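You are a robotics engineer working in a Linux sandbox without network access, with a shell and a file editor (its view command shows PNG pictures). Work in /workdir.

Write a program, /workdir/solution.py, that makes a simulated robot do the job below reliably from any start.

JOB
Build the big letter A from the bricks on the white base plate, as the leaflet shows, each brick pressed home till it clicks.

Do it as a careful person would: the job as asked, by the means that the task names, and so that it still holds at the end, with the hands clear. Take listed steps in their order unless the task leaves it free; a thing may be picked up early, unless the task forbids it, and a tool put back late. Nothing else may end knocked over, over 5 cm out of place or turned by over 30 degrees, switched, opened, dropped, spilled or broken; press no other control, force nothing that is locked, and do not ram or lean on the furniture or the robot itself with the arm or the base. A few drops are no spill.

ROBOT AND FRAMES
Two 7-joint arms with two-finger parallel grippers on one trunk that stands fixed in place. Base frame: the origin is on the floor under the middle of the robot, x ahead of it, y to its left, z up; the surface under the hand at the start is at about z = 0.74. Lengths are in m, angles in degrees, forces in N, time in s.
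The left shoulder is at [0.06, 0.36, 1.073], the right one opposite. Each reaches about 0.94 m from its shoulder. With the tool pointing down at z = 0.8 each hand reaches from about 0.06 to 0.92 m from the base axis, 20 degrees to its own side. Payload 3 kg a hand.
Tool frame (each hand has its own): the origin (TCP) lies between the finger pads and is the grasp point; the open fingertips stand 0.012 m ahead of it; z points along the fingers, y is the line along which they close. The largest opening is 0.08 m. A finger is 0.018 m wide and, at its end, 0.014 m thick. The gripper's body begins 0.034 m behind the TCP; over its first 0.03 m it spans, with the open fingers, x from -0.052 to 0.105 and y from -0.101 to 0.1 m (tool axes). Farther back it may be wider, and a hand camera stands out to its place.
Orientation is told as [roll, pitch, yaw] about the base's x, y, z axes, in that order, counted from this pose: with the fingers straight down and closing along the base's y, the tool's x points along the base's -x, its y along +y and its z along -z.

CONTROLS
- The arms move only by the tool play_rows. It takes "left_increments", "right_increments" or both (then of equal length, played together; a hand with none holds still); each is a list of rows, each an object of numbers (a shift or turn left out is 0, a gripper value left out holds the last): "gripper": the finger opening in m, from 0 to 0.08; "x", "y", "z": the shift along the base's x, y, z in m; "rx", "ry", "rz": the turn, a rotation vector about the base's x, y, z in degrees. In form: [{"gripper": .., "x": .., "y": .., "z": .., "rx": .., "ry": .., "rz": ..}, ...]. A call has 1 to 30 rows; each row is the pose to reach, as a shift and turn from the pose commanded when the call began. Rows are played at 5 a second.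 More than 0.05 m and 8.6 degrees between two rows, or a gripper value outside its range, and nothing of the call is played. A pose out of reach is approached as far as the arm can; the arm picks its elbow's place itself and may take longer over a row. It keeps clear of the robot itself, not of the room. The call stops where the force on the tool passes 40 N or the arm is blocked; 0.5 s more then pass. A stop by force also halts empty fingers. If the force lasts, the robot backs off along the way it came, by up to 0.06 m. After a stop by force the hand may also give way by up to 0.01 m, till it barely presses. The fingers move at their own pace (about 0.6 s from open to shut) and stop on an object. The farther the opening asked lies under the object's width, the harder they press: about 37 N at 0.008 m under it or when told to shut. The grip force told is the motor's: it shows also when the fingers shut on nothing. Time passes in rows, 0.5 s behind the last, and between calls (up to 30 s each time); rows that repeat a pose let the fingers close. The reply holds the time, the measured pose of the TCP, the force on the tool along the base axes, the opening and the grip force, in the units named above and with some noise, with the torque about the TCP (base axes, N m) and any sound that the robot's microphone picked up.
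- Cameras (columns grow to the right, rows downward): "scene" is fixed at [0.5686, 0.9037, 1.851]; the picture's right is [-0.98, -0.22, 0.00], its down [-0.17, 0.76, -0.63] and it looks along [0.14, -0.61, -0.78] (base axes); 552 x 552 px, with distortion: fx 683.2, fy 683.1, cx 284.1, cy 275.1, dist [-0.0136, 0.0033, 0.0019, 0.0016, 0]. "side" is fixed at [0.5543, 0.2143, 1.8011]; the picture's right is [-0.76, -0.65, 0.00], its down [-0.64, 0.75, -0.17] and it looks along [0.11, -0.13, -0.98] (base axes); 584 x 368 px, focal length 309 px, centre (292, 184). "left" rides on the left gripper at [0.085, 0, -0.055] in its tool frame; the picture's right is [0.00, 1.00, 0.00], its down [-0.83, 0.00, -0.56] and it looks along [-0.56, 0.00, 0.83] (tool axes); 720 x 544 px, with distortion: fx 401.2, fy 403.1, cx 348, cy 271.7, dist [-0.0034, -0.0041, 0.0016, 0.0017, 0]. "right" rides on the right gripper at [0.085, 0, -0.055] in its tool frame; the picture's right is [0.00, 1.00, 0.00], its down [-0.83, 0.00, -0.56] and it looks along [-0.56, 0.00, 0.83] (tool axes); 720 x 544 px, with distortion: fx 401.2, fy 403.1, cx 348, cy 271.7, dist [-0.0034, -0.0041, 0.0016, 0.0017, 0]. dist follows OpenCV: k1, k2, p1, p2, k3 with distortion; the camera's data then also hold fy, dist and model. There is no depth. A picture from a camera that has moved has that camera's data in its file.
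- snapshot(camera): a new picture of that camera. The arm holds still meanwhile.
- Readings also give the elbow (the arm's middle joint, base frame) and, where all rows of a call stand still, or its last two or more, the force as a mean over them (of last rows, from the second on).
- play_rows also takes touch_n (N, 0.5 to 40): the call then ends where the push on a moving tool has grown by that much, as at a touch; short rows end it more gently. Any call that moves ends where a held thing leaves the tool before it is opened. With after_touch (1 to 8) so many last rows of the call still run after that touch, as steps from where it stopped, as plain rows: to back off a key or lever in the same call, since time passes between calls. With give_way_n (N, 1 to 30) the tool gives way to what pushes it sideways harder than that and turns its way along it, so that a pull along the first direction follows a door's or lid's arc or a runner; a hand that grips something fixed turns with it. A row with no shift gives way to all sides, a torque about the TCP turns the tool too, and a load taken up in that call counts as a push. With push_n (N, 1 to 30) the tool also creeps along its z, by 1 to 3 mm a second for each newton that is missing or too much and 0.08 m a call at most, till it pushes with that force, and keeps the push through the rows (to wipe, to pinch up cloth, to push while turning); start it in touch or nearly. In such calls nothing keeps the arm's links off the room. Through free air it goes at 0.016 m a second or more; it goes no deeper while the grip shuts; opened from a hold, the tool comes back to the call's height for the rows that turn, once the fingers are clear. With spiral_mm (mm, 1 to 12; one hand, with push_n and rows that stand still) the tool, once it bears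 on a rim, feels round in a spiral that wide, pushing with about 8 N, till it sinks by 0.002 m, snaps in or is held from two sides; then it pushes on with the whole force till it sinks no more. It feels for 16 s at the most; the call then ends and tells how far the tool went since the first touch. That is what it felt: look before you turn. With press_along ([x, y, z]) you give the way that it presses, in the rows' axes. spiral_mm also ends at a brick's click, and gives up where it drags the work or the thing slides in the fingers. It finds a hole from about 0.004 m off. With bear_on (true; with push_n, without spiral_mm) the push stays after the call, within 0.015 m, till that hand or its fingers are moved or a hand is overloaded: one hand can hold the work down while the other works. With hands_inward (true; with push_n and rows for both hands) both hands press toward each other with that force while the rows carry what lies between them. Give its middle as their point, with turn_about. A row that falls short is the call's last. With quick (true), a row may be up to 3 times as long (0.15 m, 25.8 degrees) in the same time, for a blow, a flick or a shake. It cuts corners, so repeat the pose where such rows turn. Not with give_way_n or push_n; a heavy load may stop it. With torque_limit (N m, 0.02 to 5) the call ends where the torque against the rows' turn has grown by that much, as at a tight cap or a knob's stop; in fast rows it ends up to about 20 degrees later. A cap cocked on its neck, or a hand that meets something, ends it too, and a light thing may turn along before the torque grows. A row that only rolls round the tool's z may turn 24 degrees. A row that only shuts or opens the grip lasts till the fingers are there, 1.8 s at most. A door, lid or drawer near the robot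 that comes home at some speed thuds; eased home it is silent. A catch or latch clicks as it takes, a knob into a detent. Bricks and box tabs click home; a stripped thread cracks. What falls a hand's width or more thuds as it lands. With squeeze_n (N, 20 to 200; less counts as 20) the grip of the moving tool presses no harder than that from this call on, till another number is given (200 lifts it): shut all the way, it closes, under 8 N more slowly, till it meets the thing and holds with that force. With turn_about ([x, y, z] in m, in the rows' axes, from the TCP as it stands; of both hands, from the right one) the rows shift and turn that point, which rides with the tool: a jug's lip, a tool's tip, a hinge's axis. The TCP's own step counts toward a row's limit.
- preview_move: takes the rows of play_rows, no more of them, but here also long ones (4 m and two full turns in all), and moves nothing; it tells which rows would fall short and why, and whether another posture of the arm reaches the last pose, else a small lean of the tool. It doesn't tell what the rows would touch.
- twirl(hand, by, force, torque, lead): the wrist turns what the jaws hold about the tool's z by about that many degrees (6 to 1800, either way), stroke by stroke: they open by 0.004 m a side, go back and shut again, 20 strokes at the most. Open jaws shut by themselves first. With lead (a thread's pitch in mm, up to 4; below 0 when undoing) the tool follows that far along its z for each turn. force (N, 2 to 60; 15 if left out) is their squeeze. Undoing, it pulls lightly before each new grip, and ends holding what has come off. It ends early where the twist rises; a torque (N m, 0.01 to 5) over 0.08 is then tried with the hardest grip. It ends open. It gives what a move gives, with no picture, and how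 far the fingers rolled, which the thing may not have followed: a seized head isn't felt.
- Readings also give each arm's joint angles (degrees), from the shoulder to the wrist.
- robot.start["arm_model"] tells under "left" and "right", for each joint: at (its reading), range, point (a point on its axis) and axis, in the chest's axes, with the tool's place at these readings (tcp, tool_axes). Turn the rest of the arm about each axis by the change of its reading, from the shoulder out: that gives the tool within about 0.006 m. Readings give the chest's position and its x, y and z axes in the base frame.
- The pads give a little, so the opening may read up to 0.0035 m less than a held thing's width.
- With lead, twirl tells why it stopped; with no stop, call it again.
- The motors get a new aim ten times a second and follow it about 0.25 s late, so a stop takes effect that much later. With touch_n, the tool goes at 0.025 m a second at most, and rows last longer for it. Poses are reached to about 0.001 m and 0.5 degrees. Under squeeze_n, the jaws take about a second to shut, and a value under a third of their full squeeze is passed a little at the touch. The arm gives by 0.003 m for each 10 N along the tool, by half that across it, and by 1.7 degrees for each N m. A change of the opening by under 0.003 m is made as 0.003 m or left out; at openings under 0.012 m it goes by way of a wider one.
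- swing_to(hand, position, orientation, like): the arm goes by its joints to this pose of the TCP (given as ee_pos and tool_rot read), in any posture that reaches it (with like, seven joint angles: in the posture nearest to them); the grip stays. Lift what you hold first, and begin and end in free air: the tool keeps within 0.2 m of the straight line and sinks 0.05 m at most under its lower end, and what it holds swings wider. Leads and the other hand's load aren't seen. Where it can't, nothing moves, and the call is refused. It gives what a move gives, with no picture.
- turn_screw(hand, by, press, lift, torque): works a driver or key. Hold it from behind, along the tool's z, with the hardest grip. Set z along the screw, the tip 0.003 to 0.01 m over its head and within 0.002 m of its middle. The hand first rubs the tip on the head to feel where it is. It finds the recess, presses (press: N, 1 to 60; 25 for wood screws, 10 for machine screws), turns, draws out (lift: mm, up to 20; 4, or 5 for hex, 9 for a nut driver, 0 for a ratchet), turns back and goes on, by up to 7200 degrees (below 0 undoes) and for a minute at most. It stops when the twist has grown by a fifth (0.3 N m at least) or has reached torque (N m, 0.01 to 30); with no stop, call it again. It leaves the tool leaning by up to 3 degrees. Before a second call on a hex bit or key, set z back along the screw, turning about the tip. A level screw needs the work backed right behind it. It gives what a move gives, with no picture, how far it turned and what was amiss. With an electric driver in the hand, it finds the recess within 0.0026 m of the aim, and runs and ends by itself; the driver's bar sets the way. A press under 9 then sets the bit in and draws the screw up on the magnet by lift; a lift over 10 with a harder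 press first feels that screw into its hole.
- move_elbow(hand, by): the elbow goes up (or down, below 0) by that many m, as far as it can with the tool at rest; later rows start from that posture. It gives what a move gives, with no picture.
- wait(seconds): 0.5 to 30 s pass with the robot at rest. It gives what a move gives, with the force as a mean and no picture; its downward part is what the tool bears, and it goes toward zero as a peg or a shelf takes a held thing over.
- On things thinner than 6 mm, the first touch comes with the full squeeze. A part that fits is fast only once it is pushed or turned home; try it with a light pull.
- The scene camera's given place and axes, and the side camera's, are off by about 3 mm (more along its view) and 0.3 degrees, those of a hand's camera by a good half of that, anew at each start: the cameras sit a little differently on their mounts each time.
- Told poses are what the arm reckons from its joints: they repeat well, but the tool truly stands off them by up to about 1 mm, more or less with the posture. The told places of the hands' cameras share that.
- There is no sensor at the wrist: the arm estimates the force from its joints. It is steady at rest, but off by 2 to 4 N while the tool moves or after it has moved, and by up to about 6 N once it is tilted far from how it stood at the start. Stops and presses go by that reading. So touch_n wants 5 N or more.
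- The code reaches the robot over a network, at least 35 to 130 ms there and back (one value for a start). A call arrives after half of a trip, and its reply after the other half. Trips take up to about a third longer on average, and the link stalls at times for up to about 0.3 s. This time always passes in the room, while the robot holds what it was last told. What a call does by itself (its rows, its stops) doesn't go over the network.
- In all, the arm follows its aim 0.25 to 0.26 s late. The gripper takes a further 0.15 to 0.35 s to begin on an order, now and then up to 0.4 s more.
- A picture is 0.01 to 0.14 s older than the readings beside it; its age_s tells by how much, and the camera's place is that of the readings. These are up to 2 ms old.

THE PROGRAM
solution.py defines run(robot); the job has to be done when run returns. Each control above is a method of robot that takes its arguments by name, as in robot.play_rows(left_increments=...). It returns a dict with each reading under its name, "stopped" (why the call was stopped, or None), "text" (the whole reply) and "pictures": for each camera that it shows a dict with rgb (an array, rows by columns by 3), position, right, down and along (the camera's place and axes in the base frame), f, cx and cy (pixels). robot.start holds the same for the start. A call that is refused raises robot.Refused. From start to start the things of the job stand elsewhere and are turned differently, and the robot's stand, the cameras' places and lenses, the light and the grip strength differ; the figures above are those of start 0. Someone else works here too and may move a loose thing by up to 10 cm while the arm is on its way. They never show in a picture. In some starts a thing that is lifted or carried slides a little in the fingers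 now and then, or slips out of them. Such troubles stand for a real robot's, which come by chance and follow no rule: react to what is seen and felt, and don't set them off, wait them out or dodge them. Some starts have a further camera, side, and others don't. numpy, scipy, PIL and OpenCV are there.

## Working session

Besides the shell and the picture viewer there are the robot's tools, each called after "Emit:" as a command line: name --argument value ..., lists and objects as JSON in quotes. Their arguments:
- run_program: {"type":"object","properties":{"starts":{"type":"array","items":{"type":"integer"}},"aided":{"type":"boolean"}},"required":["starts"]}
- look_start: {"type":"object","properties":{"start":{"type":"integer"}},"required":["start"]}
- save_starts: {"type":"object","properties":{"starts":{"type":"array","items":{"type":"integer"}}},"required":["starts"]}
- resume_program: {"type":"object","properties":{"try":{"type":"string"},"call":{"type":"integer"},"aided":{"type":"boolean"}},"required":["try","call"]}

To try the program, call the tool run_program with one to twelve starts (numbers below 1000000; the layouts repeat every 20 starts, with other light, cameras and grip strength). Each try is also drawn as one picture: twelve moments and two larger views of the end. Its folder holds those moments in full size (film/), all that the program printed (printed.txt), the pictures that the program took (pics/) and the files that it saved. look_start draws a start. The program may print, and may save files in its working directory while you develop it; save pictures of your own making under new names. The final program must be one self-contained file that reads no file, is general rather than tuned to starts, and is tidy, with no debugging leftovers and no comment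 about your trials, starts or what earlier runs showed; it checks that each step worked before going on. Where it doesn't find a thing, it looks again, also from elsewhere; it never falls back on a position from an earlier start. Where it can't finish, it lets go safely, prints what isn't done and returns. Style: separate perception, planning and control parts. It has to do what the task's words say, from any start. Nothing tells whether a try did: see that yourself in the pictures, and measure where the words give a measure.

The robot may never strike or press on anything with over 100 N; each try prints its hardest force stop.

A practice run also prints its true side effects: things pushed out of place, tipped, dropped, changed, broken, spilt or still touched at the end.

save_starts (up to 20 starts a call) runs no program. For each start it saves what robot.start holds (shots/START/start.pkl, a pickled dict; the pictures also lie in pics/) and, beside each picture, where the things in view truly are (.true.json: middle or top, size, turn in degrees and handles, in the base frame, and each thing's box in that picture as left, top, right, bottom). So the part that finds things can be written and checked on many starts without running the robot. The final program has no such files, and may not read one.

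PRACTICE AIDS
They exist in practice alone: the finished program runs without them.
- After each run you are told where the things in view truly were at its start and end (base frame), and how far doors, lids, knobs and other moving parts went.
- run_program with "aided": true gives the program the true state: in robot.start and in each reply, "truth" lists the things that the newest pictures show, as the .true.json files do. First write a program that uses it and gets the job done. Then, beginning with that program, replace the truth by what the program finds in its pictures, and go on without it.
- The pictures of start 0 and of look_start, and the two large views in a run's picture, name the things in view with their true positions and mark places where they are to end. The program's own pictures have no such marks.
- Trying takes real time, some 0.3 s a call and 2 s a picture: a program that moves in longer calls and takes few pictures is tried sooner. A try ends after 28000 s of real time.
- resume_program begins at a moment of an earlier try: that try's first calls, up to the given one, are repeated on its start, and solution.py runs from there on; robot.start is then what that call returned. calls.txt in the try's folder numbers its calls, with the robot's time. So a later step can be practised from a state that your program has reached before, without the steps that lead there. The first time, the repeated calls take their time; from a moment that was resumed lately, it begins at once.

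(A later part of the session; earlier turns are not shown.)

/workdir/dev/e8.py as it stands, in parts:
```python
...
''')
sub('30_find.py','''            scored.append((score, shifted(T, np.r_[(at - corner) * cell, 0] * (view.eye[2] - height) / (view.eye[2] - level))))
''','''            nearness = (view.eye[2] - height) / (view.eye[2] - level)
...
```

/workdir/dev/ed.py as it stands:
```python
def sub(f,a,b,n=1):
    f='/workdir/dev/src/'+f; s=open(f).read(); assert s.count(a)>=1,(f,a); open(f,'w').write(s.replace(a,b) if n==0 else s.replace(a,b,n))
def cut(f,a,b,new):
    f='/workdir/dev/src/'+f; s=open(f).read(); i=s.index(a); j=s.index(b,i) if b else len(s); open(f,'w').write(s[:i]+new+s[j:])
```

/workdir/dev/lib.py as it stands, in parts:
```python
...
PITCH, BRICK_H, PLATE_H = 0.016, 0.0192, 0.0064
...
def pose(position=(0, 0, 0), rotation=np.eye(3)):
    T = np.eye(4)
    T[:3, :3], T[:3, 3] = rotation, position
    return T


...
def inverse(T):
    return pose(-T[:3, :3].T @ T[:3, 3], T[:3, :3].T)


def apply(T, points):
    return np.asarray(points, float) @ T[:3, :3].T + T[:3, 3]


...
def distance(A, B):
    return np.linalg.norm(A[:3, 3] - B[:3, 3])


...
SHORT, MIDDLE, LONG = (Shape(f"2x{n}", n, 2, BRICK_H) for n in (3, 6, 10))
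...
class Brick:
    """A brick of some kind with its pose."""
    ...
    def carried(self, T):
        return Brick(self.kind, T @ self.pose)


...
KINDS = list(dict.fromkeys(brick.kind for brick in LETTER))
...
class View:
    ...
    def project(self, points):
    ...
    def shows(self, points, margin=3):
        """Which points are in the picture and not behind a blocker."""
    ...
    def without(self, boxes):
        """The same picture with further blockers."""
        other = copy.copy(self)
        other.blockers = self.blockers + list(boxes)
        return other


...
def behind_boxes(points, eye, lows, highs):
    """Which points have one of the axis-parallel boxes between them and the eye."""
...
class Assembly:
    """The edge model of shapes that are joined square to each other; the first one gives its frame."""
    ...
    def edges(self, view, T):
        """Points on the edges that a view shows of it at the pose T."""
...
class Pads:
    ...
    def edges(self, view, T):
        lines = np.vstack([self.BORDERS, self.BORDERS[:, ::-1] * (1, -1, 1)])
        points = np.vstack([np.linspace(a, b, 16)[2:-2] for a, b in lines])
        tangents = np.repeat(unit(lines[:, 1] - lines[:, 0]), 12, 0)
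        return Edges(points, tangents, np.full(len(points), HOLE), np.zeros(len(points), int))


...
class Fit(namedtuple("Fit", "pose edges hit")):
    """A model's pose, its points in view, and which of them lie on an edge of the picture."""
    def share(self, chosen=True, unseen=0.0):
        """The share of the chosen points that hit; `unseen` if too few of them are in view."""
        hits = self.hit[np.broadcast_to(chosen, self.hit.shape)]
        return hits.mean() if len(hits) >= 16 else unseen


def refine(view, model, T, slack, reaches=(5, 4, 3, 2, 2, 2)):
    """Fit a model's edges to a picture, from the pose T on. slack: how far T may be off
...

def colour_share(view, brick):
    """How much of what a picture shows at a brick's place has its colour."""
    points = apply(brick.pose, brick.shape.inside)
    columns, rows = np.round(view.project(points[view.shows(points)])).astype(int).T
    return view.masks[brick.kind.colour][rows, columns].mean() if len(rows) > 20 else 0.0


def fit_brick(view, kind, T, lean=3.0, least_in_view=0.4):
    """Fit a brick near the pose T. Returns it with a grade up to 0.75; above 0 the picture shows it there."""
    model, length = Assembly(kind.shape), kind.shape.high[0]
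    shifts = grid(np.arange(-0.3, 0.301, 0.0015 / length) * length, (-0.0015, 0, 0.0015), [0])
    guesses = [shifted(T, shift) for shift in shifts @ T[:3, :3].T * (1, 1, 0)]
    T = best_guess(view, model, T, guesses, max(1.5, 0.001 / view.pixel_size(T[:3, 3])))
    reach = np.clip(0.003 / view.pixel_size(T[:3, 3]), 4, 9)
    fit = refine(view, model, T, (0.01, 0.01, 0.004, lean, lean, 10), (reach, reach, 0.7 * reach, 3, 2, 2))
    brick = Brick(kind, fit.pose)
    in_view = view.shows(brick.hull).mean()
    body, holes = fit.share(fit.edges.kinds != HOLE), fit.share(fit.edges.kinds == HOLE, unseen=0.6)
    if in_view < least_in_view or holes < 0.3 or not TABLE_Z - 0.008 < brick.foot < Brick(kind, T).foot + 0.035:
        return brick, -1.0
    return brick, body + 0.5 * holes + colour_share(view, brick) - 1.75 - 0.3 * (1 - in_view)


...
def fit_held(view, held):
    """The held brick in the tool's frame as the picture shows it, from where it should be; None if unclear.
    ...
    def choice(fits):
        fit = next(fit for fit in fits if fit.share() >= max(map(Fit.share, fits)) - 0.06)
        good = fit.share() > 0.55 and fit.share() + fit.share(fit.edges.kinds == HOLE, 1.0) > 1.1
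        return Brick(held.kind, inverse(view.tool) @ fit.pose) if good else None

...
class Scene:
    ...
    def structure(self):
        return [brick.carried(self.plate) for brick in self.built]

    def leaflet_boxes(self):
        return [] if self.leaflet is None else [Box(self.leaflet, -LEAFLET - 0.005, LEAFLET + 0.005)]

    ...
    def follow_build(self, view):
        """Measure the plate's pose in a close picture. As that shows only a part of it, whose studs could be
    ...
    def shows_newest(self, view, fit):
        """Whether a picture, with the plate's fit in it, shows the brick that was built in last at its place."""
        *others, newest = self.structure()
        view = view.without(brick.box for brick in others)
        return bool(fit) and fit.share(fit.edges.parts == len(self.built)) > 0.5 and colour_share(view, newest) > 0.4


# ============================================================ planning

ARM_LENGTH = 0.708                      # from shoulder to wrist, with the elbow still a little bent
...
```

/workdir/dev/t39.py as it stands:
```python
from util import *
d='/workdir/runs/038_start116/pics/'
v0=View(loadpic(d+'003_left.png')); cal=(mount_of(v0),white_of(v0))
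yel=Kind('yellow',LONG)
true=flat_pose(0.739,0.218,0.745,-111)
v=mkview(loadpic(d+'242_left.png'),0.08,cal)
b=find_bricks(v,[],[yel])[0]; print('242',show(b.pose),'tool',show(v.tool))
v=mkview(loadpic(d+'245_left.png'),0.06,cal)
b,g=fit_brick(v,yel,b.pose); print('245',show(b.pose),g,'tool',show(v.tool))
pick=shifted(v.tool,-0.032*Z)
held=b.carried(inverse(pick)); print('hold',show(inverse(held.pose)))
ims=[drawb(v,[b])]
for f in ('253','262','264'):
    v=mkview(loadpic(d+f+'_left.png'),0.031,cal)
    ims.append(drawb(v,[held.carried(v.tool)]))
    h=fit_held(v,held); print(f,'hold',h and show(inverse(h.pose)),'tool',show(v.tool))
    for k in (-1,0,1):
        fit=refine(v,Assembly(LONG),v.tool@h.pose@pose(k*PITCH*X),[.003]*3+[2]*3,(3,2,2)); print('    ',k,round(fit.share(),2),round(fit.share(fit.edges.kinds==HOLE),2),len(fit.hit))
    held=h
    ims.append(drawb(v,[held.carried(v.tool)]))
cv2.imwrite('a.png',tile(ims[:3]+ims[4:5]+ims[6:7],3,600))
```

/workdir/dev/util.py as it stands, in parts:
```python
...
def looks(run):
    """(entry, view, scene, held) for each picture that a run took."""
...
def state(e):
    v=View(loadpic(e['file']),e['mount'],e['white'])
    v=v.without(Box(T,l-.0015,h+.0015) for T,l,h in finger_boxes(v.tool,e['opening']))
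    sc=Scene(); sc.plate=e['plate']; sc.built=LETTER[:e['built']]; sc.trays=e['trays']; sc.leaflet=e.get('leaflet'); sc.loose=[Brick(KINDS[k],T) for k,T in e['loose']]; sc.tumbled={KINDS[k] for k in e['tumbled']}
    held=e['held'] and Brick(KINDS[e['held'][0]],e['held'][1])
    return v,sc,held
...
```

View /workdir/dev/a.png

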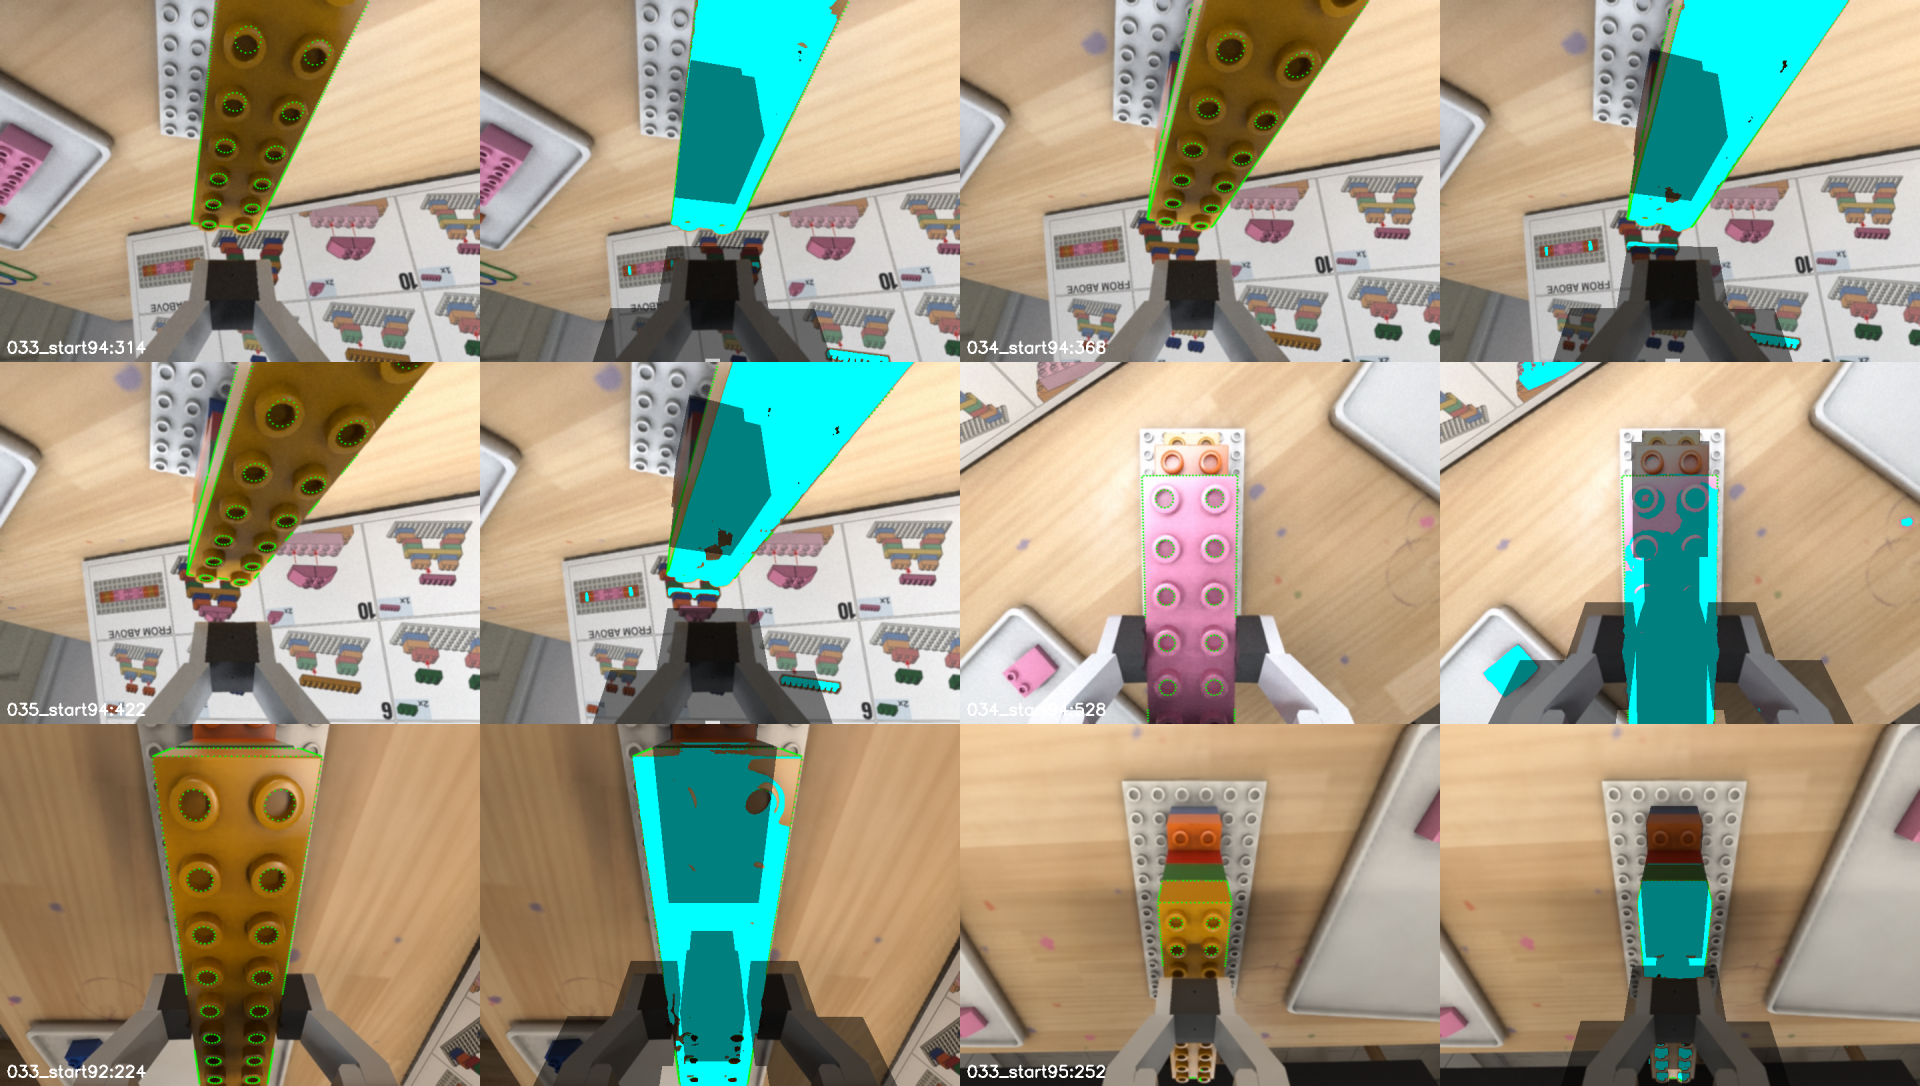

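```bash
cd /workdir/dev; export OMP_NUM_THREADS=1 OPENBLAS_NUM_THREADS=1; python - <<'EOF'
from ed import *
cut('30_find.py','def colour_share(','def fit_brick(','''def colour_share(view, brick, besides=None, unseen=0.0):
    """How much of what a picture shows at a brick's place, outside another one's outline, has its colour."""
    points = apply(brick.pose, brick.shape.inside)
    if besides:
        points = points[view.without([besides.box]).shows(2 * points - view.eye, -np.inf, [besides.box])]
    columns, rows = np.round(view.project(points[view.shows(points)])).astype(int).T
    return view.masks[brick.kind.colour][rows, columns].mean() if len(rows) > 20 else unseen


def recounted(view, kind, fit):
    """The studs look alike, so a brick's fit may be off by whole ones. This is the fit so many studs farther
    along as both the ends of its colour and its edges speak for; mostly the same one."""
    brick = first = Brick(kind, fit.pose)
    half = colour_share(view, brick) / 2
    for way in [X] * 3 + [-X] * 3:
        rival = Brick(kind, brick.pose @ pose(PITCH * way))
        if colour_share(view, rival, brick, half) > colour_share(view, brick, rival, half) + 0.25:
            brick = rival
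    if brick is first:
        return fit
    return max(fit, refine(view, Assembly(kind.shape), brick.pose, [0.002] * 3 + [1] * 3, (3, 2, 2)), key=Fit.share)


''')
sub('30_find.py','''        points = points[view.without([besides.box]).shows(2 * points - view.eye, -np.inf, [besides.box])]
''','''        back, (_, low, high) = inverse(besides.pose), besides.box
        points = points[~behind_boxes(apply(back, 2 * points - view.eye), apply(back, view.eye), [low], [high])]
''')
sub('30_find.py','''    fit = refine(view, model, T, (0.01, 0.01, 0.004, lean, lean, 10), (reach, reach, 0.7 * reach, 3, 2, 2))
    brick''','''    fit = refine(view, model, T, (0.01, 0.01, 0.004, lean, lean, 10), (reach, reach, 0.7 * reach, 3, 2, 2))
    if fit.share() > 0.5:
        fit = recounted(view, kind, fit)
    brick''')
sub('30_find.py','''        fit = next(fit for fit in fits if fit.share() >= max(map(Fit.share, fits)) - 0.06)
''','''        fit = next(fit for fit in fits if fit.share() >= max(map(Fit.share, fits)) - 0.06)
        fit = recounted(view, held.kind, fit)
''')
cut('30_find.py','''        view = view.without(brick.box for brick in others)
        return bool(fit)''',None,'''        view = view.without(brick.box for brick in others)
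        if not fit or fit.share(fit.edges.parts == len(self.built)) < 0.5 or colour_share(view, newest) < 0.4:
            return False
        alone = refine(view, Assembly(newest.shape), newest.pose, [0.001] * 3 + [0.5] * 3, (3, 2, 2))
        return recounted(view, newest.kind, alone) is alone
''')
EOF
bash build.sh debug; python t39.py
cat > t43.py <<'EOF'
from util import *
import lib, collections
C=collections.Counter(); bad=[]
def colour_says(v,kind,T):
    b=Brick(kind,T); half=colour_share(v,b)/2
    return max(colour_share(v,r,b,half)-colour_share(v,b,r,half) for r in (Brick(kind,T@pose(PITCH*w)) for w in (X,-X)))
worst=[]
for run in sorted(os.path.basename(r) for p in sys.argv[1:] for r in glob.glob('/workdir/runs/'+p)):
    try: L=looks(run)
    except Exception: continue
    for i,e in enumerate(L[:-1]):
        if e['by'] not in('close_in','hover','set_on','confirm'): continue
        if e['by']!='confirm' and e['held'] and KINDS[e['held'][0]].shape is SHORT and i%3: continue
        v,sc,h=state(e)
        if e['by']=='close_in':
            v=v.without([b.box for b in sc.structure()]+sc.leaflet_boxes())
            bs=[b for b in sc.loose if np.linalg.norm(b.middle-v.tool[:3,3])<0.11]
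            if not bs: continue
            b=min(bs,key=lambda b:np.linalg.norm(b.middle-v.tool[:3,3]))
            if b.shape is SHORT and i%3: continue
            v=v.without(o.box for o in sc.loose if o is not b)
            b2,g=fit_brick(v,b.kind,b.pose)
            if g<0: continue
            if np.linalg.norm(b2.middle-b.middle)>0.008: print('jump',run,e['call'],b.name,np.round(1000*(b2.middle-b.middle)),round(g,2))
            b=b2
        elif e['by']=='confirm':
            if not sc.follow_build(v): continue
            *o,b=sc.structure(); v=v.without(x.box for x in o)
        else:
            v=v.without(x.box for x in sc.structure()); h2=fit_held(v,h)
            if not h2: continue
            if np.linalg.norm(h2.middle-h.middle)>0.008: print('held jump',run,e['call'],h.name,np.round(1000*(h2.middle-h.middle)))
            b=h2.carried(v.tool)
        key=(e['by'],b.shape.name)
        worst.append((round(colour_says(v,b.kind,b.pose),2),run,e['call'],key))
        for k in (0,-1,1)+((-2,2) if b.shape is LONG else ()):
            if k and b.shape.sloped: continue
            f=refine(v,Assembly(b.shape),b.pose@pose(k*PITCH*X),[0.001]*3+[0.5]*3,(3,2,2))
            r=recounted(v,b.kind,f); ok=distance(r.pose,b.pose)<0.005
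            if k and f.share()<0.45: ok=True
            C[key+(abs(k),ok)]+=1
            if not ok and (k==0 or b.shape is not SHORT): bad.append((run,e['call'],key,k,round(f.share(),2),round(r.share(),2)))
for k in sorted(C): print(k,C[k])
print(*bad,sep='\n'); print(sorted(worst)[-8:])
EOF
time python t43.py '033*' '034*' '035*' '037*' '029*' '030*' '032*'
```

```text
242 [738.88 218.52 744.54   0.15  -0.26  68.44] tool [ 751.98  248.12  839.38 -179.91    9.56   68.38]
245 [739.38 218.35 745.04   0.07  -0.22  68.41] 0.5141770456746931 tool [ 739.12  218.64  795.4  -179.88    9.51   68.42]
hold [   0.24    0.37   18.35 -179.95    9.72    0.  ]
253 hold [   0.25    0.08   19.21 -179.97    9.73   -0.13] tool [ 682.06 -135.69  882.24  179.92    9.6   144.3 ]
     -1 0.73 0.86 430
     0 0.72 0.82 552
     1 0.91 0.82 489
262 hold [   0.21    0.09   19.19 -179.96    9.72   -0.1 ] tool [ 733.57  -62.97  882.28 -179.61    9.81  144.89]
     -1 0.78 0.92 441
     0 0.73 0.84 552
     1 0.9 0.82 489
264 hold [   0.23    0.08   19.21 -179.96    9.73   -0.09] tool [ 706.21  -99.84  850.43 -179.82    9.47  144.38]
     -1 0.73 0.88 430
     0 0.71 0.81 552
     1 0.91 0.81 489
('close_in', '2x10', 0, np.True_) 50
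('close_in', '2x10', 1, np.False_) 8
('close_in', '2x10', 1, np.True_) 92
('close_in', '2x10', 2, np.False_) 27
('close_in', '2x10', 2, np.True_) 73
('close_in', '2x3', 0, np.True_) 182
('close_in', '2x3', 1, np.True_) 364
('close_in', '2x6', 0, np.True_) 50
('close_in', '2x6', 1, np.True_) 100
('close_in', 'sloped 2x2', 0, np.True_) 97
('confirm', '2x10', 0, np.True_) 21
('confirm', '2x10', 1, np.False_) 31
('confirm', '2x10', 1, np.True_) 11
('confirm', '2x10', 2, np.False_) 31
('confirm', '2x10', 2, np.True_) 11
('confirm', '2x3', 0, np.True_) 275
('confirm', '2x3', 1, np.True_) 550
('confirm', '2x6', 0, np.True_) 37
('confirm', '2x6', 1, np.False_) 10
('confirm', '2x6', 1, np.True_) 64
('confirm', 'sloped 2x2', 0, np.True_) 24
('hover', '2x10', 0, np.True_) 45
('hover', '2x10', 1, np.False_) 4
('hover', '2x10', 1, np.True_) 86
('hover', '2x10', 2, np.False_) 45
('hover', '2x10', 2, np.True_) 45
('hover', '2x3', 0, np.True_) 123
('hover', '2x3', 1, np.False_) 1
('hover', '2x3', 1, True) 245
('hover', '2x6', 0, np.True_) 29
('hover', '2x6', 1, np.False_) 1
('hover', '2x6', 1, np.True_) 57
('hover', 'sloped 2x2', 0, np.True_) 59
('set_on', '2x10', 0, np.True_) 42
('set_on', '2x10', 1, np.False_) 11
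('set_on', '2x10', 1, np.True_) 73
('set_on', '2x10', 2, np.False_) 42
('set_on', '2x10', 2, np.True_) 42
('set_on', '2x3', 0, np.True_) 109
('set_on', '2x3', 1, True) 218
('set_on', '2x6', 0, np.True_) 29
('set_on', '2x6', 1, np.False_) 1
('set_on', '2x6', 1, np.True_) 57
('set_on', 'sloped 2x2', 0, np.True_) 57
('032_start80', 229, ('close_in', '2x10'), 2, np.float64(0.85), np.float64(0.85))
('032_start80', 236, ('hover', '2x10'), 2, np.float64(0.86), np.float64(0.86))
('032_start80', 238, ('set_on', '2x10'), 2, np.float64(0.88), np.float64(0.88))
('032_start80', 269, ('confirm', '2x10'), -1, np.float64(0.97), np.float64(0.97))
('032_start80', 269, ('confirm', '2x10'), 1, np.float64(0.96), np.float64(0.96))
('032_start80', 269, ('confirm', '2x10'), -2, np.float64(0.98), np.float64(0.98))
('032_start80', 269, ('confirm', '2x10'), 2, np.float64(0.96), np.float64(0.96))
('032_start80', 435, ('confirm', '2x6'), -1, np.float64(0.9), np.float64(0.9))
('032_start80', 435, ('confirm', '2x6'), 1, np.float64(0.73), np.float64(0.73))
('032_start81', 213, ('close_in', '2x10'), 2, np.float64(0.9), np.float64(0.9))
('032_start81', 220, ('hover', '2x10'), 2, np.float64(0.88), np.float64(0.88))
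('032_start81', 222, ('set_on', '2x10'), 2, np.float64(0.86), np.float64(0.86))
('032_start81', 252, ('confirm', '2x10'), -1, np.float64(0.91), np.float64(0.91))
('032_start81', 252, ('confirm', '2x10'), 1, np.float64(0.89), np.float64(0.89))
('032_start81', 252, ('confirm', '2x10'), -2, np.float64(0.91), np.float64(0.91))
('032_start81', 252, ('confirm', '2x10'), 2, np.float64(0.92), np.float64(0.92))
('032_start81', 394, ('confirm', '2x6'), -1, np.float64(0.93), np.float64(0.93))
('032_start90', 208, ('close_in', '2x10'), 2, np.float64(0.87), np.float64(0.87))
('032_start90', 215, ('hover', '2x10'), 2, np.float64(0.91), np.float64(0.91))
('032_start90', 217, ('set_on', '2x10'), 2, np.float64(0.87), np.float64(0.87))
('032_start90', 276, ('close_in', '2x10'), 2, np.float64(0.93), np.float64(0.93))
('032_start90', 285, ('hover', '2x10'), 2, np.float64(0.91), np.float64(0.91))
('032_start90', 287, ('set_on', '2x10'), 2, np.float64(0.86), np.float64(0.86))
('032_start90', 295, ('hover', '2x10'), 2, np.float64(0.88), np.float64(0.88))
('032_start90', 297, ('set_on', '2x10'), 2, np.float64(0.88), np.float64(0.88))
('032_start90', 328, ('confirm', '2x10'), -1, np.float64(0.98), np.float64(0.98))
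('032_start90', 328, ('confirm', '2x10'), 1, np.float64(0.97), np.float64(0.97))
('032_start90', 328, ('confirm', '2x10'), -2, np.float64(0.98), np.float64(0.98))
('032_start90', 328, ('confirm', '2x10'), 2, np.float64(0.95), np.float64(0.96))
('033_start100', 250, ('close_in', '2x10'), 2, np.float64(0.82), np.float64(0.82))
('033_start100', 257, ('hover', '2x10'), 2, np.float64(0.87), np.float64(0.87))
('033_start100', 259, ('set_on', '2x10'), 2, np.float64(0.89), np.float64(0.89))
('033_start100', 288, ('confirm', '2x10'), -1, np.float64(0.98), np.float64(0.98))
('033_start100', 288, ('confirm', '2x10'), 1, np.float64(0.96), np.float64(0.96))
('033_start100', 288, ('confirm', '2x10'), -2, np.float64(0.98), np.float64(0.98))
('033_start100', 288, ('confirm', '2x10'), 2, np.float64(0.96), np.float64(0.96))
('033_start100', 417, ('confirm', '2x6'), -1, np.float64(0.91), np.float64(0.91))
('033_start110', 206, ('close_in', '2x10'), 2, np.float64(0.85), np.float64(0.85))
('033_start110', 213, ('hover', '2x10'), 2, np.float64(0.86), np.float64(0.86))
('033_start110', 222, ('hover', '2x10'), 2, np.float64(0.87), np.float64(0.87))
('033_start110', 224, ('set_on', '2x10'), 2, np.float64(0.85), np.float64(0.85))
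('033_start110', 255, ('confirm', '2x10'), -1, np.float64(0.98), np.float64(0.98))
('033_start110', 255, ('confirm', '2x10'), 1, np.float64(0.95), np.float64(0.95))
('033_start110', 255, ('confirm', '2x10'), -2, np.float64(0.98), np.float64(0.98))
('033_start110', 255, ('confirm', '2x10'), 2, np.float64(0.95), np.float64(0.95))
('033_start92', 205, ('close_in', '2x10'), 1, np.float64(0.91), np.float64(0.91))
('033_start92', 205, ('close_in', '2x10'), 2, np.float64(0.9), np.float64(0.9))
('033_start92', 212, ('hover', '2x10'), 2, np.float64(0.88), np.float64(0.88))
('033_start92', 214, ('set_on', '2x10'), 1, np.float64(0.91), np.float64(0.91))
('033_start92', 214, ('set_on', '2x10'), 2, np.float64(0.89), np.float64(0.89))
('033_start92', 222, ('hover', '2x10'), 1, np.float64(0.89), np.float64(0.89))
('033_start92', 222, ('hover', '2x10'), 2, np.float64(0.87), np.float64(0.87))
('033_start92', 224, ('set_on', '2x10'), 1, np.float64(0.89), np.float64(0.89))
('033_start92', 224, ('set_on', '2x10'), 2, np.float64(0.88), np.float64(0.88))
('033_start92', 232, ('hover', '2x10'), 1, np.float64(0.89), np.float64(0.89))
('033_start92', 232, ('hover', '2x10'), 2, np.float64(0.86), np.float64(0.86))
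('033_start92', 234, ('set_on', '2x10'), 1, np.float64(0.88), np.float64(0.88))
('033_start92', 234, ('set_on', '2x10'), 2, np.float64(0.86), np.float64(0.86))
('033_start92', 242, ('hover', '2x10'), 1, np.float64(0.9), np.float64(0.9))
('033_start92', 242, ('hover', '2x10'), 2, np.float64(0.88), np.float64(0.88))
('033_start92', 244, ('set_on', '2x10'), 1, np.float64(0.89), np.float64(0.89))
('033_start92', 244, ('set_on', '2x10'), 2, np.float64(0.87), np.float64(0.87))
('033_start92', 252, ('hover', '2x10'), 1, np.float64(0.89), np.float64(0.89))
('033_start92', 252, ('hover', '2x10'), 2, np.float64(0.88), np.float64(0.88))
('033_start92', 254, ('set_on', '2x10'), 1, np.float64(0.9), np.float64(0.9))
('033_start92', 254, ('set_on', '2x10'), 2, np.float64(0.88), np.float64(0.88))
('033_start92', 285, ('confirm', '2x10'), -1, np.float64(0.95), np.float64(0.95))
('033_start92', 285, ('confirm', '2x10'), -2, np.float64(0.95), np.float64(0.95))
('033_start92', 413, ('confirm', '2x6'), -1, np.float64(0.9), np.float64(0.9))
('033_start93', 239, ('close_in', '2x10'), 2, np.float64(0.86), np.float64(0.86))
('033_start93', 246, ('hover', '2x10'), 2, np.float64(0.88), np.float64(0.88))
('033_start93', 248, ('set_on', '2x10'), 2, np.float64(0.86), np.float64(0.86))
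('033_start93', 279, ('confirm', '2x10'), -1, np.float64(0.99), np.float64(0.99))
('033_start93', 279, ('confirm', '2x10'), 1, np.float64(0.96), np.float64(0.96))
('033_start93', 279, ('confirm', '2x10'), -2, np.float64(0.98), np.float64(0.98))
('033_start93', 279, ('confirm', '2x10'), 2, np.float64(0.95), np.float64(0.96))
('033_start94', 252, ('close_in', '2x10'), 2, np.float64(0.87), np.float64(0.87))
('033_start94', 259, ('hover', '2x10'), 2, np.float64(0.86), np.float64(0.86))
('033_start94', 261, ('set_on', '2x10'), 2, np.float64(0.83), np.float64(0.83))
('033_start94', 271, ('hover', '2x10'), 2, np.float64(0.88), np.float64(0.88))
('033_start94', 280, ('hover', '2x10'), 2, np.float64(0.86), np.float64(0.86))
('033_start94', 282, ('set_on', '2x10'), 1, np.float64(0.86), np.float64(0.86))
('033_start94', 282, ('set_on', '2x10'), 2, np.float64(0.87), np.float64(0.87))
('033_start94', 314, ('confirm', '2x10'), -1, np.float64(0.87), np.float64(0.87))
('033_start94', 314, ('confirm', '2x10'), 1, np.float64(0.93), np.float64(0.93))
('033_start94', 314, ('confirm', '2x10'), -2, np.float64(0.87), np.float64(0.87))
('033_start94', 314, ('confirm', '2x10'), 2, np.float64(0.93), np.float64(0.93))
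('033_start95', 203, ('close_in', '2x10'), 2, np.float64(0.89), np.float64(0.89))
('033_start95', 210, ('hover', '2x10'), 2, np.float64(0.84), np.float64(0.84))
('033_start95', 212, ('set_on', '2x10'), 2, np.float64(0.82), np.float64(0.82))
('033_start95', 220, ('hover', '2x10'), 2, np.float64(0.85), np.float64(0.85))
('033_start95', 222, ('set_on', '2x10'), 2, np.float64(0.82), np.float64(0.82))
('033_start96', 220, ('close_in', '2x10'), 1, np.float64(0.9), np.float64(0.9))
('033_start96', 220, ('close_in', '2x10'), 2, np.float64(0.91), np.float64(0.91))
('033_start96', 227, ('hover', '2x10'), 2, np.float64(0.85), np.float64(0.85))
('033_start96', 229, ('set_on', '2x10'), 2, np.float64(0.84), np.float64(0.84))
('033_start96', 249, ('confirm', '2x10'), -1, np.float64(0.94), np.float64(0.94))
('033_start96', 249, ('confirm', '2x10'), 1, np.float64(0.83), np.float64(0.83))
('033_start96', 249, ('confirm', '2x10'), -2, np.float64(0.9), np.float64(0.9))
('033_start96', 249, ('confirm', '2x10'), 2, np.float64(0.74), np.float64(0.74))
('033_start97', 252, ('close_in', '2x10'), 1, np.float64(0.89), np.float64(0.89))
('033_start97', 252, ('close_in', '2x10'), 2, np.float64(0.89), np.float64(0.89))
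('033_start97', 259, ('hover', '2x10'), 2, np.float64(0.85), np.float64(0.85))
('033_start97', 261, ('set_on', '2x10'), 2, np.float64(0.84), np.float64(0.84))
('033_start98', 221, ('close_in', '2x10'), 2, np.float64(0.9), np.float64(0.9))
('033_start98', 228, ('hover', '2x10'), 2, np.float64(0.86), np.float64(0.86))
('033_start98', 237, ('hover', '2x10'), 2, np.float64(0.86), np.float64(0.86))
('033_start98', 239, ('set_on', '2x10'), 1, np.float64(0.81), np.float64(0.81))
('033_start98', 239, ('set_on', '2x10'), 2, np.float64(0.83), np.float64(0.83))
('033_start99', 208, ('close_in', '2x10'), 2, np.float64(0.88), np.float64(0.88))
('033_start99', 215, ('hover', '2x10'), 2, np.float64(0.82), np.float64(0.82))
('033_start99', 217, ('set_on', '2x10'), 2, np.float64(0.8), np.float64(0.8))
('034_start80', 367, ('close_in', '2x10'), 2, np.float64(0.83), np.float64(0.83))
('034_start80', 374, ('hover', '2x10'), 2, np.float64(0.88), np.float64(0.88))
('034_start80', 376, ('set_on', '2x10'), 2, np.float64(0.89), np.float64(0.89))
('034_start80', 385, ('hover', '2x10'), 2, np.float64(0.88), np.float64(0.88))
('034_start80', 387, ('set_on', '2x10'), 2, np.float64(0.89), np.float64(0.89))
('034_start80', 601, ('confirm', '2x6'), -1, np.float64(0.92), np.float64(0.92))
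('034_start80', 601, ('confirm', '2x6'), 1, np.float64(0.71), np.float64(0.71))
('034_start90', 346, ('close_in', '2x10'), 2, np.float64(0.86), np.float64(0.86))
('034_start90', 353, ('hover', '2x10'), 2, np.float64(0.89), np.float64(0.89))
('034_start90', 355, ('set_on', '2x10'), 2, np.float64(0.89), np.float64(0.89))
('034_start90', 416, ('close_in', '2x10'), 2, np.float64(0.93), np.float64(0.93))
('034_start90', 425, ('hover', '2x10'), 2, np.float64(0.91), np.float64(0.91))
('034_start90', 427, ('set_on', '2x10'), 2, np.float64(0.9), np.float64(0.9))
('034_start90', 436, ('hover', '2x10'), 2, np.float64(0.91), np.float64(0.91))
('034_start90', 438, ('set_on', '2x10'), 2, np.float64(0.89), np.float64(0.89))
('034_start90', 470, ('confirm', '2x10'), -1, np.float64(0.98), np.float64(0.98))
('034_start90', 470, ('confirm', '2x10'), 1, np.float64(0.94), np.float64(0.94))
('034_start90', 470, ('confirm', '2x10'), -2, np.float64(0.97), np.float64(0.97))
('034_start90', 470, ('confirm', '2x10'), 2, np.float64(0.94), np.float64(0.94))
('034_start92', 298, ('close_in', '2x10'), 2, np.float64(0.91), np.float64(0.91))
('034_start92', 305, ('hover', '2x10'), 2, np.float64(0.88), np.float64(0.88))
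('034_start92', 307, ('set_on', '2x10'), 1, np.float64(0.9), np.float64(0.9))
('034_start92', 307, ('set_on', '2x10'), 2, np.float64(0.9), np.float64(0.9))
('034_start92', 315, ('hover', '2x10'), 2, np.float64(0.88), np.float64(0.88))
('034_start92', 317, ('set_on', '2x10'), 2, np.float64(0.88), np.float64(0.88))
('034_start92', 350, ('confirm', '2x10'), -1, np.float64(0.95), np.float64(0.95))
('034_start92', 350, ('confirm', '2x10'), 1, np.float64(0.93), np.float64(0.93))
('034_start92', 350, ('confirm', '2x10'), -2, np.float64(0.96), np.float64(0.96))
('034_start92', 350, ('confirm', '2x10'), 2, np.float64(0.92), np.float64(0.93))
('034_start94', 328, ('close_in', '2x10'), -1, np.float64(0.77), np.float64(0.77))
('034_start94', 328, ('close_in', '2x10'), 1, np.float64(0.89), np.float64(0.89))
('034_start94', 328, ('close_in', '2x10'), -2, np.float64(0.74), np.float64(0.77))
('034_start94', 328, ('close_in', '2x10'), 2, np.float64(0.87), np.float64(0.87))
('034_start94', 335, ('hover', '2x10'), 2, np.float64(0.84), np.float64(0.84))
('034_start94', 337, ('set_on', '2x10'), 2, np.float64(0.83), np.float64(0.83))
('034_start94', 368, ('confirm', '2x10'), -1, np.float64(0.85), np.float64(0.85))
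('034_start94', 368, ('confirm', '2x10'), 1, np.float64(0.93), np.float64(0.93))
('034_start94', 368, ('confirm', '2x10'), -2, np.float64(0.79), np.float64(0.79))
('034_start94', 368, ('confirm', '2x10'), 2, np.float64(0.91), np.float64(0.91))
('034_start94', 526, ('hover', '2x6'), 1, np.float64(0.66), np.float64(0.66))
('034_start94', 528, ('set_on', '2x6'), 1, np.float64(0.63), np.float64(0.63))
('035_start80', 346, ('close_in', '2x10'), 2, np.float64(0.85), np.float64(0.85))
('035_start80', 353, ('hover', '2x10'), 2, np.float64(0.86), np.float64(0.86))
('035_start80', 355, ('set_on', '2x10'), 2, np.float64(0.87), np.float64(0.87))
('035_start80', 365, ('hover', '2x10'), 2, np.float64(0.86), np.float64(0.86))
('035_start80', 367, ('set_on', '2x10'), 2, np.float64(0.88), np.float64(0.88))
('035_start80', 376, ('hover', '2x10'), 2, np.float64(0.87), np.float64(0.87))
('035_start80', 378, ('set_on', '2x10'), 2, np.float64(0.88), np.float64(0.88))
('035_start80', 645, ('confirm', '2x6'), -1, np.float64(0.91), np.float64(0.91))
('035_start80', 645, ('confirm', '2x6'), 1, np.float64(0.71), np.float64(0.71))
('035_start90', 338, ('close_in', '2x10'), 2, np.float64(0.88), np.float64(0.88))
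('035_start90', 345, ('hover', '2x10'), 2, np.float64(0.89), np.float64(0.89))
('035_start90', 347, ('set_on', '2x10'), 1, np.float64(0.88), np.float64(0.88))
('035_start90', 347, ('set_on', '2x10'), 2, np.float64(0.89), np.float64(0.89))
('035_start90', 357, ('hover', '2x10'), 2, np.float64(0.89), np.float64(0.89))
('035_start90', 359, ('set_on', '2x10'), 2, np.float64(0.87), np.float64(0.87))
('035_start90', 368, ('hover', '2x10'), 2, np.float64(0.91), np.float64(0.91))
('035_start90', 370, ('set_on', '2x10'), 2, np.float64(0.87), np.float64(0.87))
('035_start90', 403, ('confirm', '2x10'), -1, np.float64(0.97), np.float64(0.97))
('035_start90', 403, ('confirm', '2x10'), 1, np.float64(0.94), np.float64(0.94))
('035_start90', 403, ('confirm', '2x10'), -2, np.float64(0.97), np.float64(0.97))
('035_start90', 403, ('confirm', '2x10'), 2, np.float64(0.94), np.float64(0.94))
('035_start94', 379, ('close_in', '2x10'), -1, np.float64(0.77), np.float64(0.77))
('035_start94', 379, ('close_in', '2x10'), -2, np.float64(0.73), np.float64(0.77))
('035_start94', 379, ('close_in', '2x10'), 2, np.float64(0.87), np.float64(0.87))
('035_start94', 386, ('hover', '2x10'), 2, np.float64(0.84), np.float64(0.84))
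('035_start94', 388, ('set_on', '2x10'), 2, np.float64(0.88), np.float64(0.88))
('035_start94', 422, ('confirm', '2x10'), -1, np.float64(0.81), np.float64(0.81))
('035_start94', 422, ('confirm', '2x10'), 1, np.float64(0.9), np.float64(0.9))
('035_start94', 422, ('confirm', '2x10'), -2, np.float64(0.72), np.float64(0.72))
('035_start94', 422, ('confirm', '2x10'), 2, np.float64(0.89), np.float64(0.89))
('035_start97', 362, ('close_in', '2x10'), 1, np.float64(0.91), np.float64(0.91))
('035_start97', 362, ('close_in', '2x10'), 2, np.float64(0.91), np.float64(0.91))
('035_start97', 369, ('hover', '2x10'), 2, np.float64(0.87), np.float64(0.87))
('035_start97', 371, ('set_on', '2x10'), 2, np.float64(0.86), np.float64(0.86))
('035_start97', 381, ('hover', '2x10'), 2, np.float64(0.88), np.float64(0.88))
('035_start97', 383, ('set_on', '2x10'), 1, np.float64(0.91), np.float64(0.91))
('035_start97', 383, ('set_on', '2x10'), 2, np.float64(0.89), np.float64(0.89))
('035_start97', 392, ('hover', '2x10'), 2, np.float64(0.88), np.float64(0.88))
('035_start97', 394, ('set_on', '2x10'), 2, np.float64(0.89), np.float64(0.89))
('037_start111', 226, ('close_in', '2x10'), 2, np.float64(0.93), np.float64(0.93))
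('037_start111', 233, ('hover', '2x10'), 2, np.float64(0.89), np.float64(0.89))
('037_start111', 235, ('set_on', '2x10'), 2, np.float64(0.9), np.float64(0.9))
('037_start111', 244, ('hover', '2x10'), 2, np.float64(0.9), np.float64(0.9))
('037_start111', 246, ('set_on', '2x10'), 2, np.float64(0.9), np.float64(0.9))
('037_start111', 279, ('confirm', '2x10'), -1, np.float64(0.97), np.float64(0.97))
('037_start111', 279, ('confirm', '2x10'), 1, np.float64(0.96), np.float64(0.96))
('037_start111', 279, ('confirm', '2x10'), -2, np.float64(0.98), np.float64(0.98))
('037_start111', 279, ('confirm', '2x10'), 2, np.float64(0.95), np.float64(0.96))
('037_start112', 226, ('close_in', '2x10'), 1, np.float64(0.88), np.float64(0.88))
('037_start112', 226, ('close_in', '2x10'), 2, np.float64(0.87), np.float64(0.87))
('037_start112', 233, ('hover', '2x10'), 2, np.float64(0.9), np.float64(0.9))
('037_start112', 235, ('set_on', '2x10'), 1, np.float64(0.9), np.float64(0.9))
('037_start112', 235, ('set_on', '2x10'), 2, np.float64(0.9), np.float64(0.9))
('037_start112', 267, ('confirm', '2x10'), -1, np.float64(0.96), np.float64(0.96))
('037_start112', 267, ('confirm', '2x10'), 1, np.float64(0.93), np.float64(0.93))
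('037_start112', 267, ('confirm', '2x10'), -2, np.float64(0.93), np.float64(0.93))
('037_start112', 267, ('confirm', '2x10'), 2, np.float64(0.92), np.float64(0.92))
('037_start112', 421, ('confirm', '2x6'), 1, np.float64(0.65), np.float64(0.65))
[(np.float64(0.47), '037_start112', 445, ('confirm', 'sloped 2x2')), (np.float64(0.48), '030_start69', 610, ('confirm', 'sloped 2x2')), (np.float64(0.48), '032_start80', 459, ('confirm', 'sloped 2x2')), (np.float64(0.48), '033_start98', 446, ('confirm', 'sloped 2x2')), (np.float64(0.48), '034_start80', 630, ('confirm', 'sloped 2x2')), (np.float64(0.49), '033_start100', 441, ('confirm', 'sloped 2x2')), (np.float64(0.49), '033_start99', 414, ('confirm', 'sloped 2x2')), (np.float64(0.5), '030_start69', 589, ('close_in', 'sloped 2x2'))]
real	4m32.931s
user	4m29.391s
sys	0m2.471s
```

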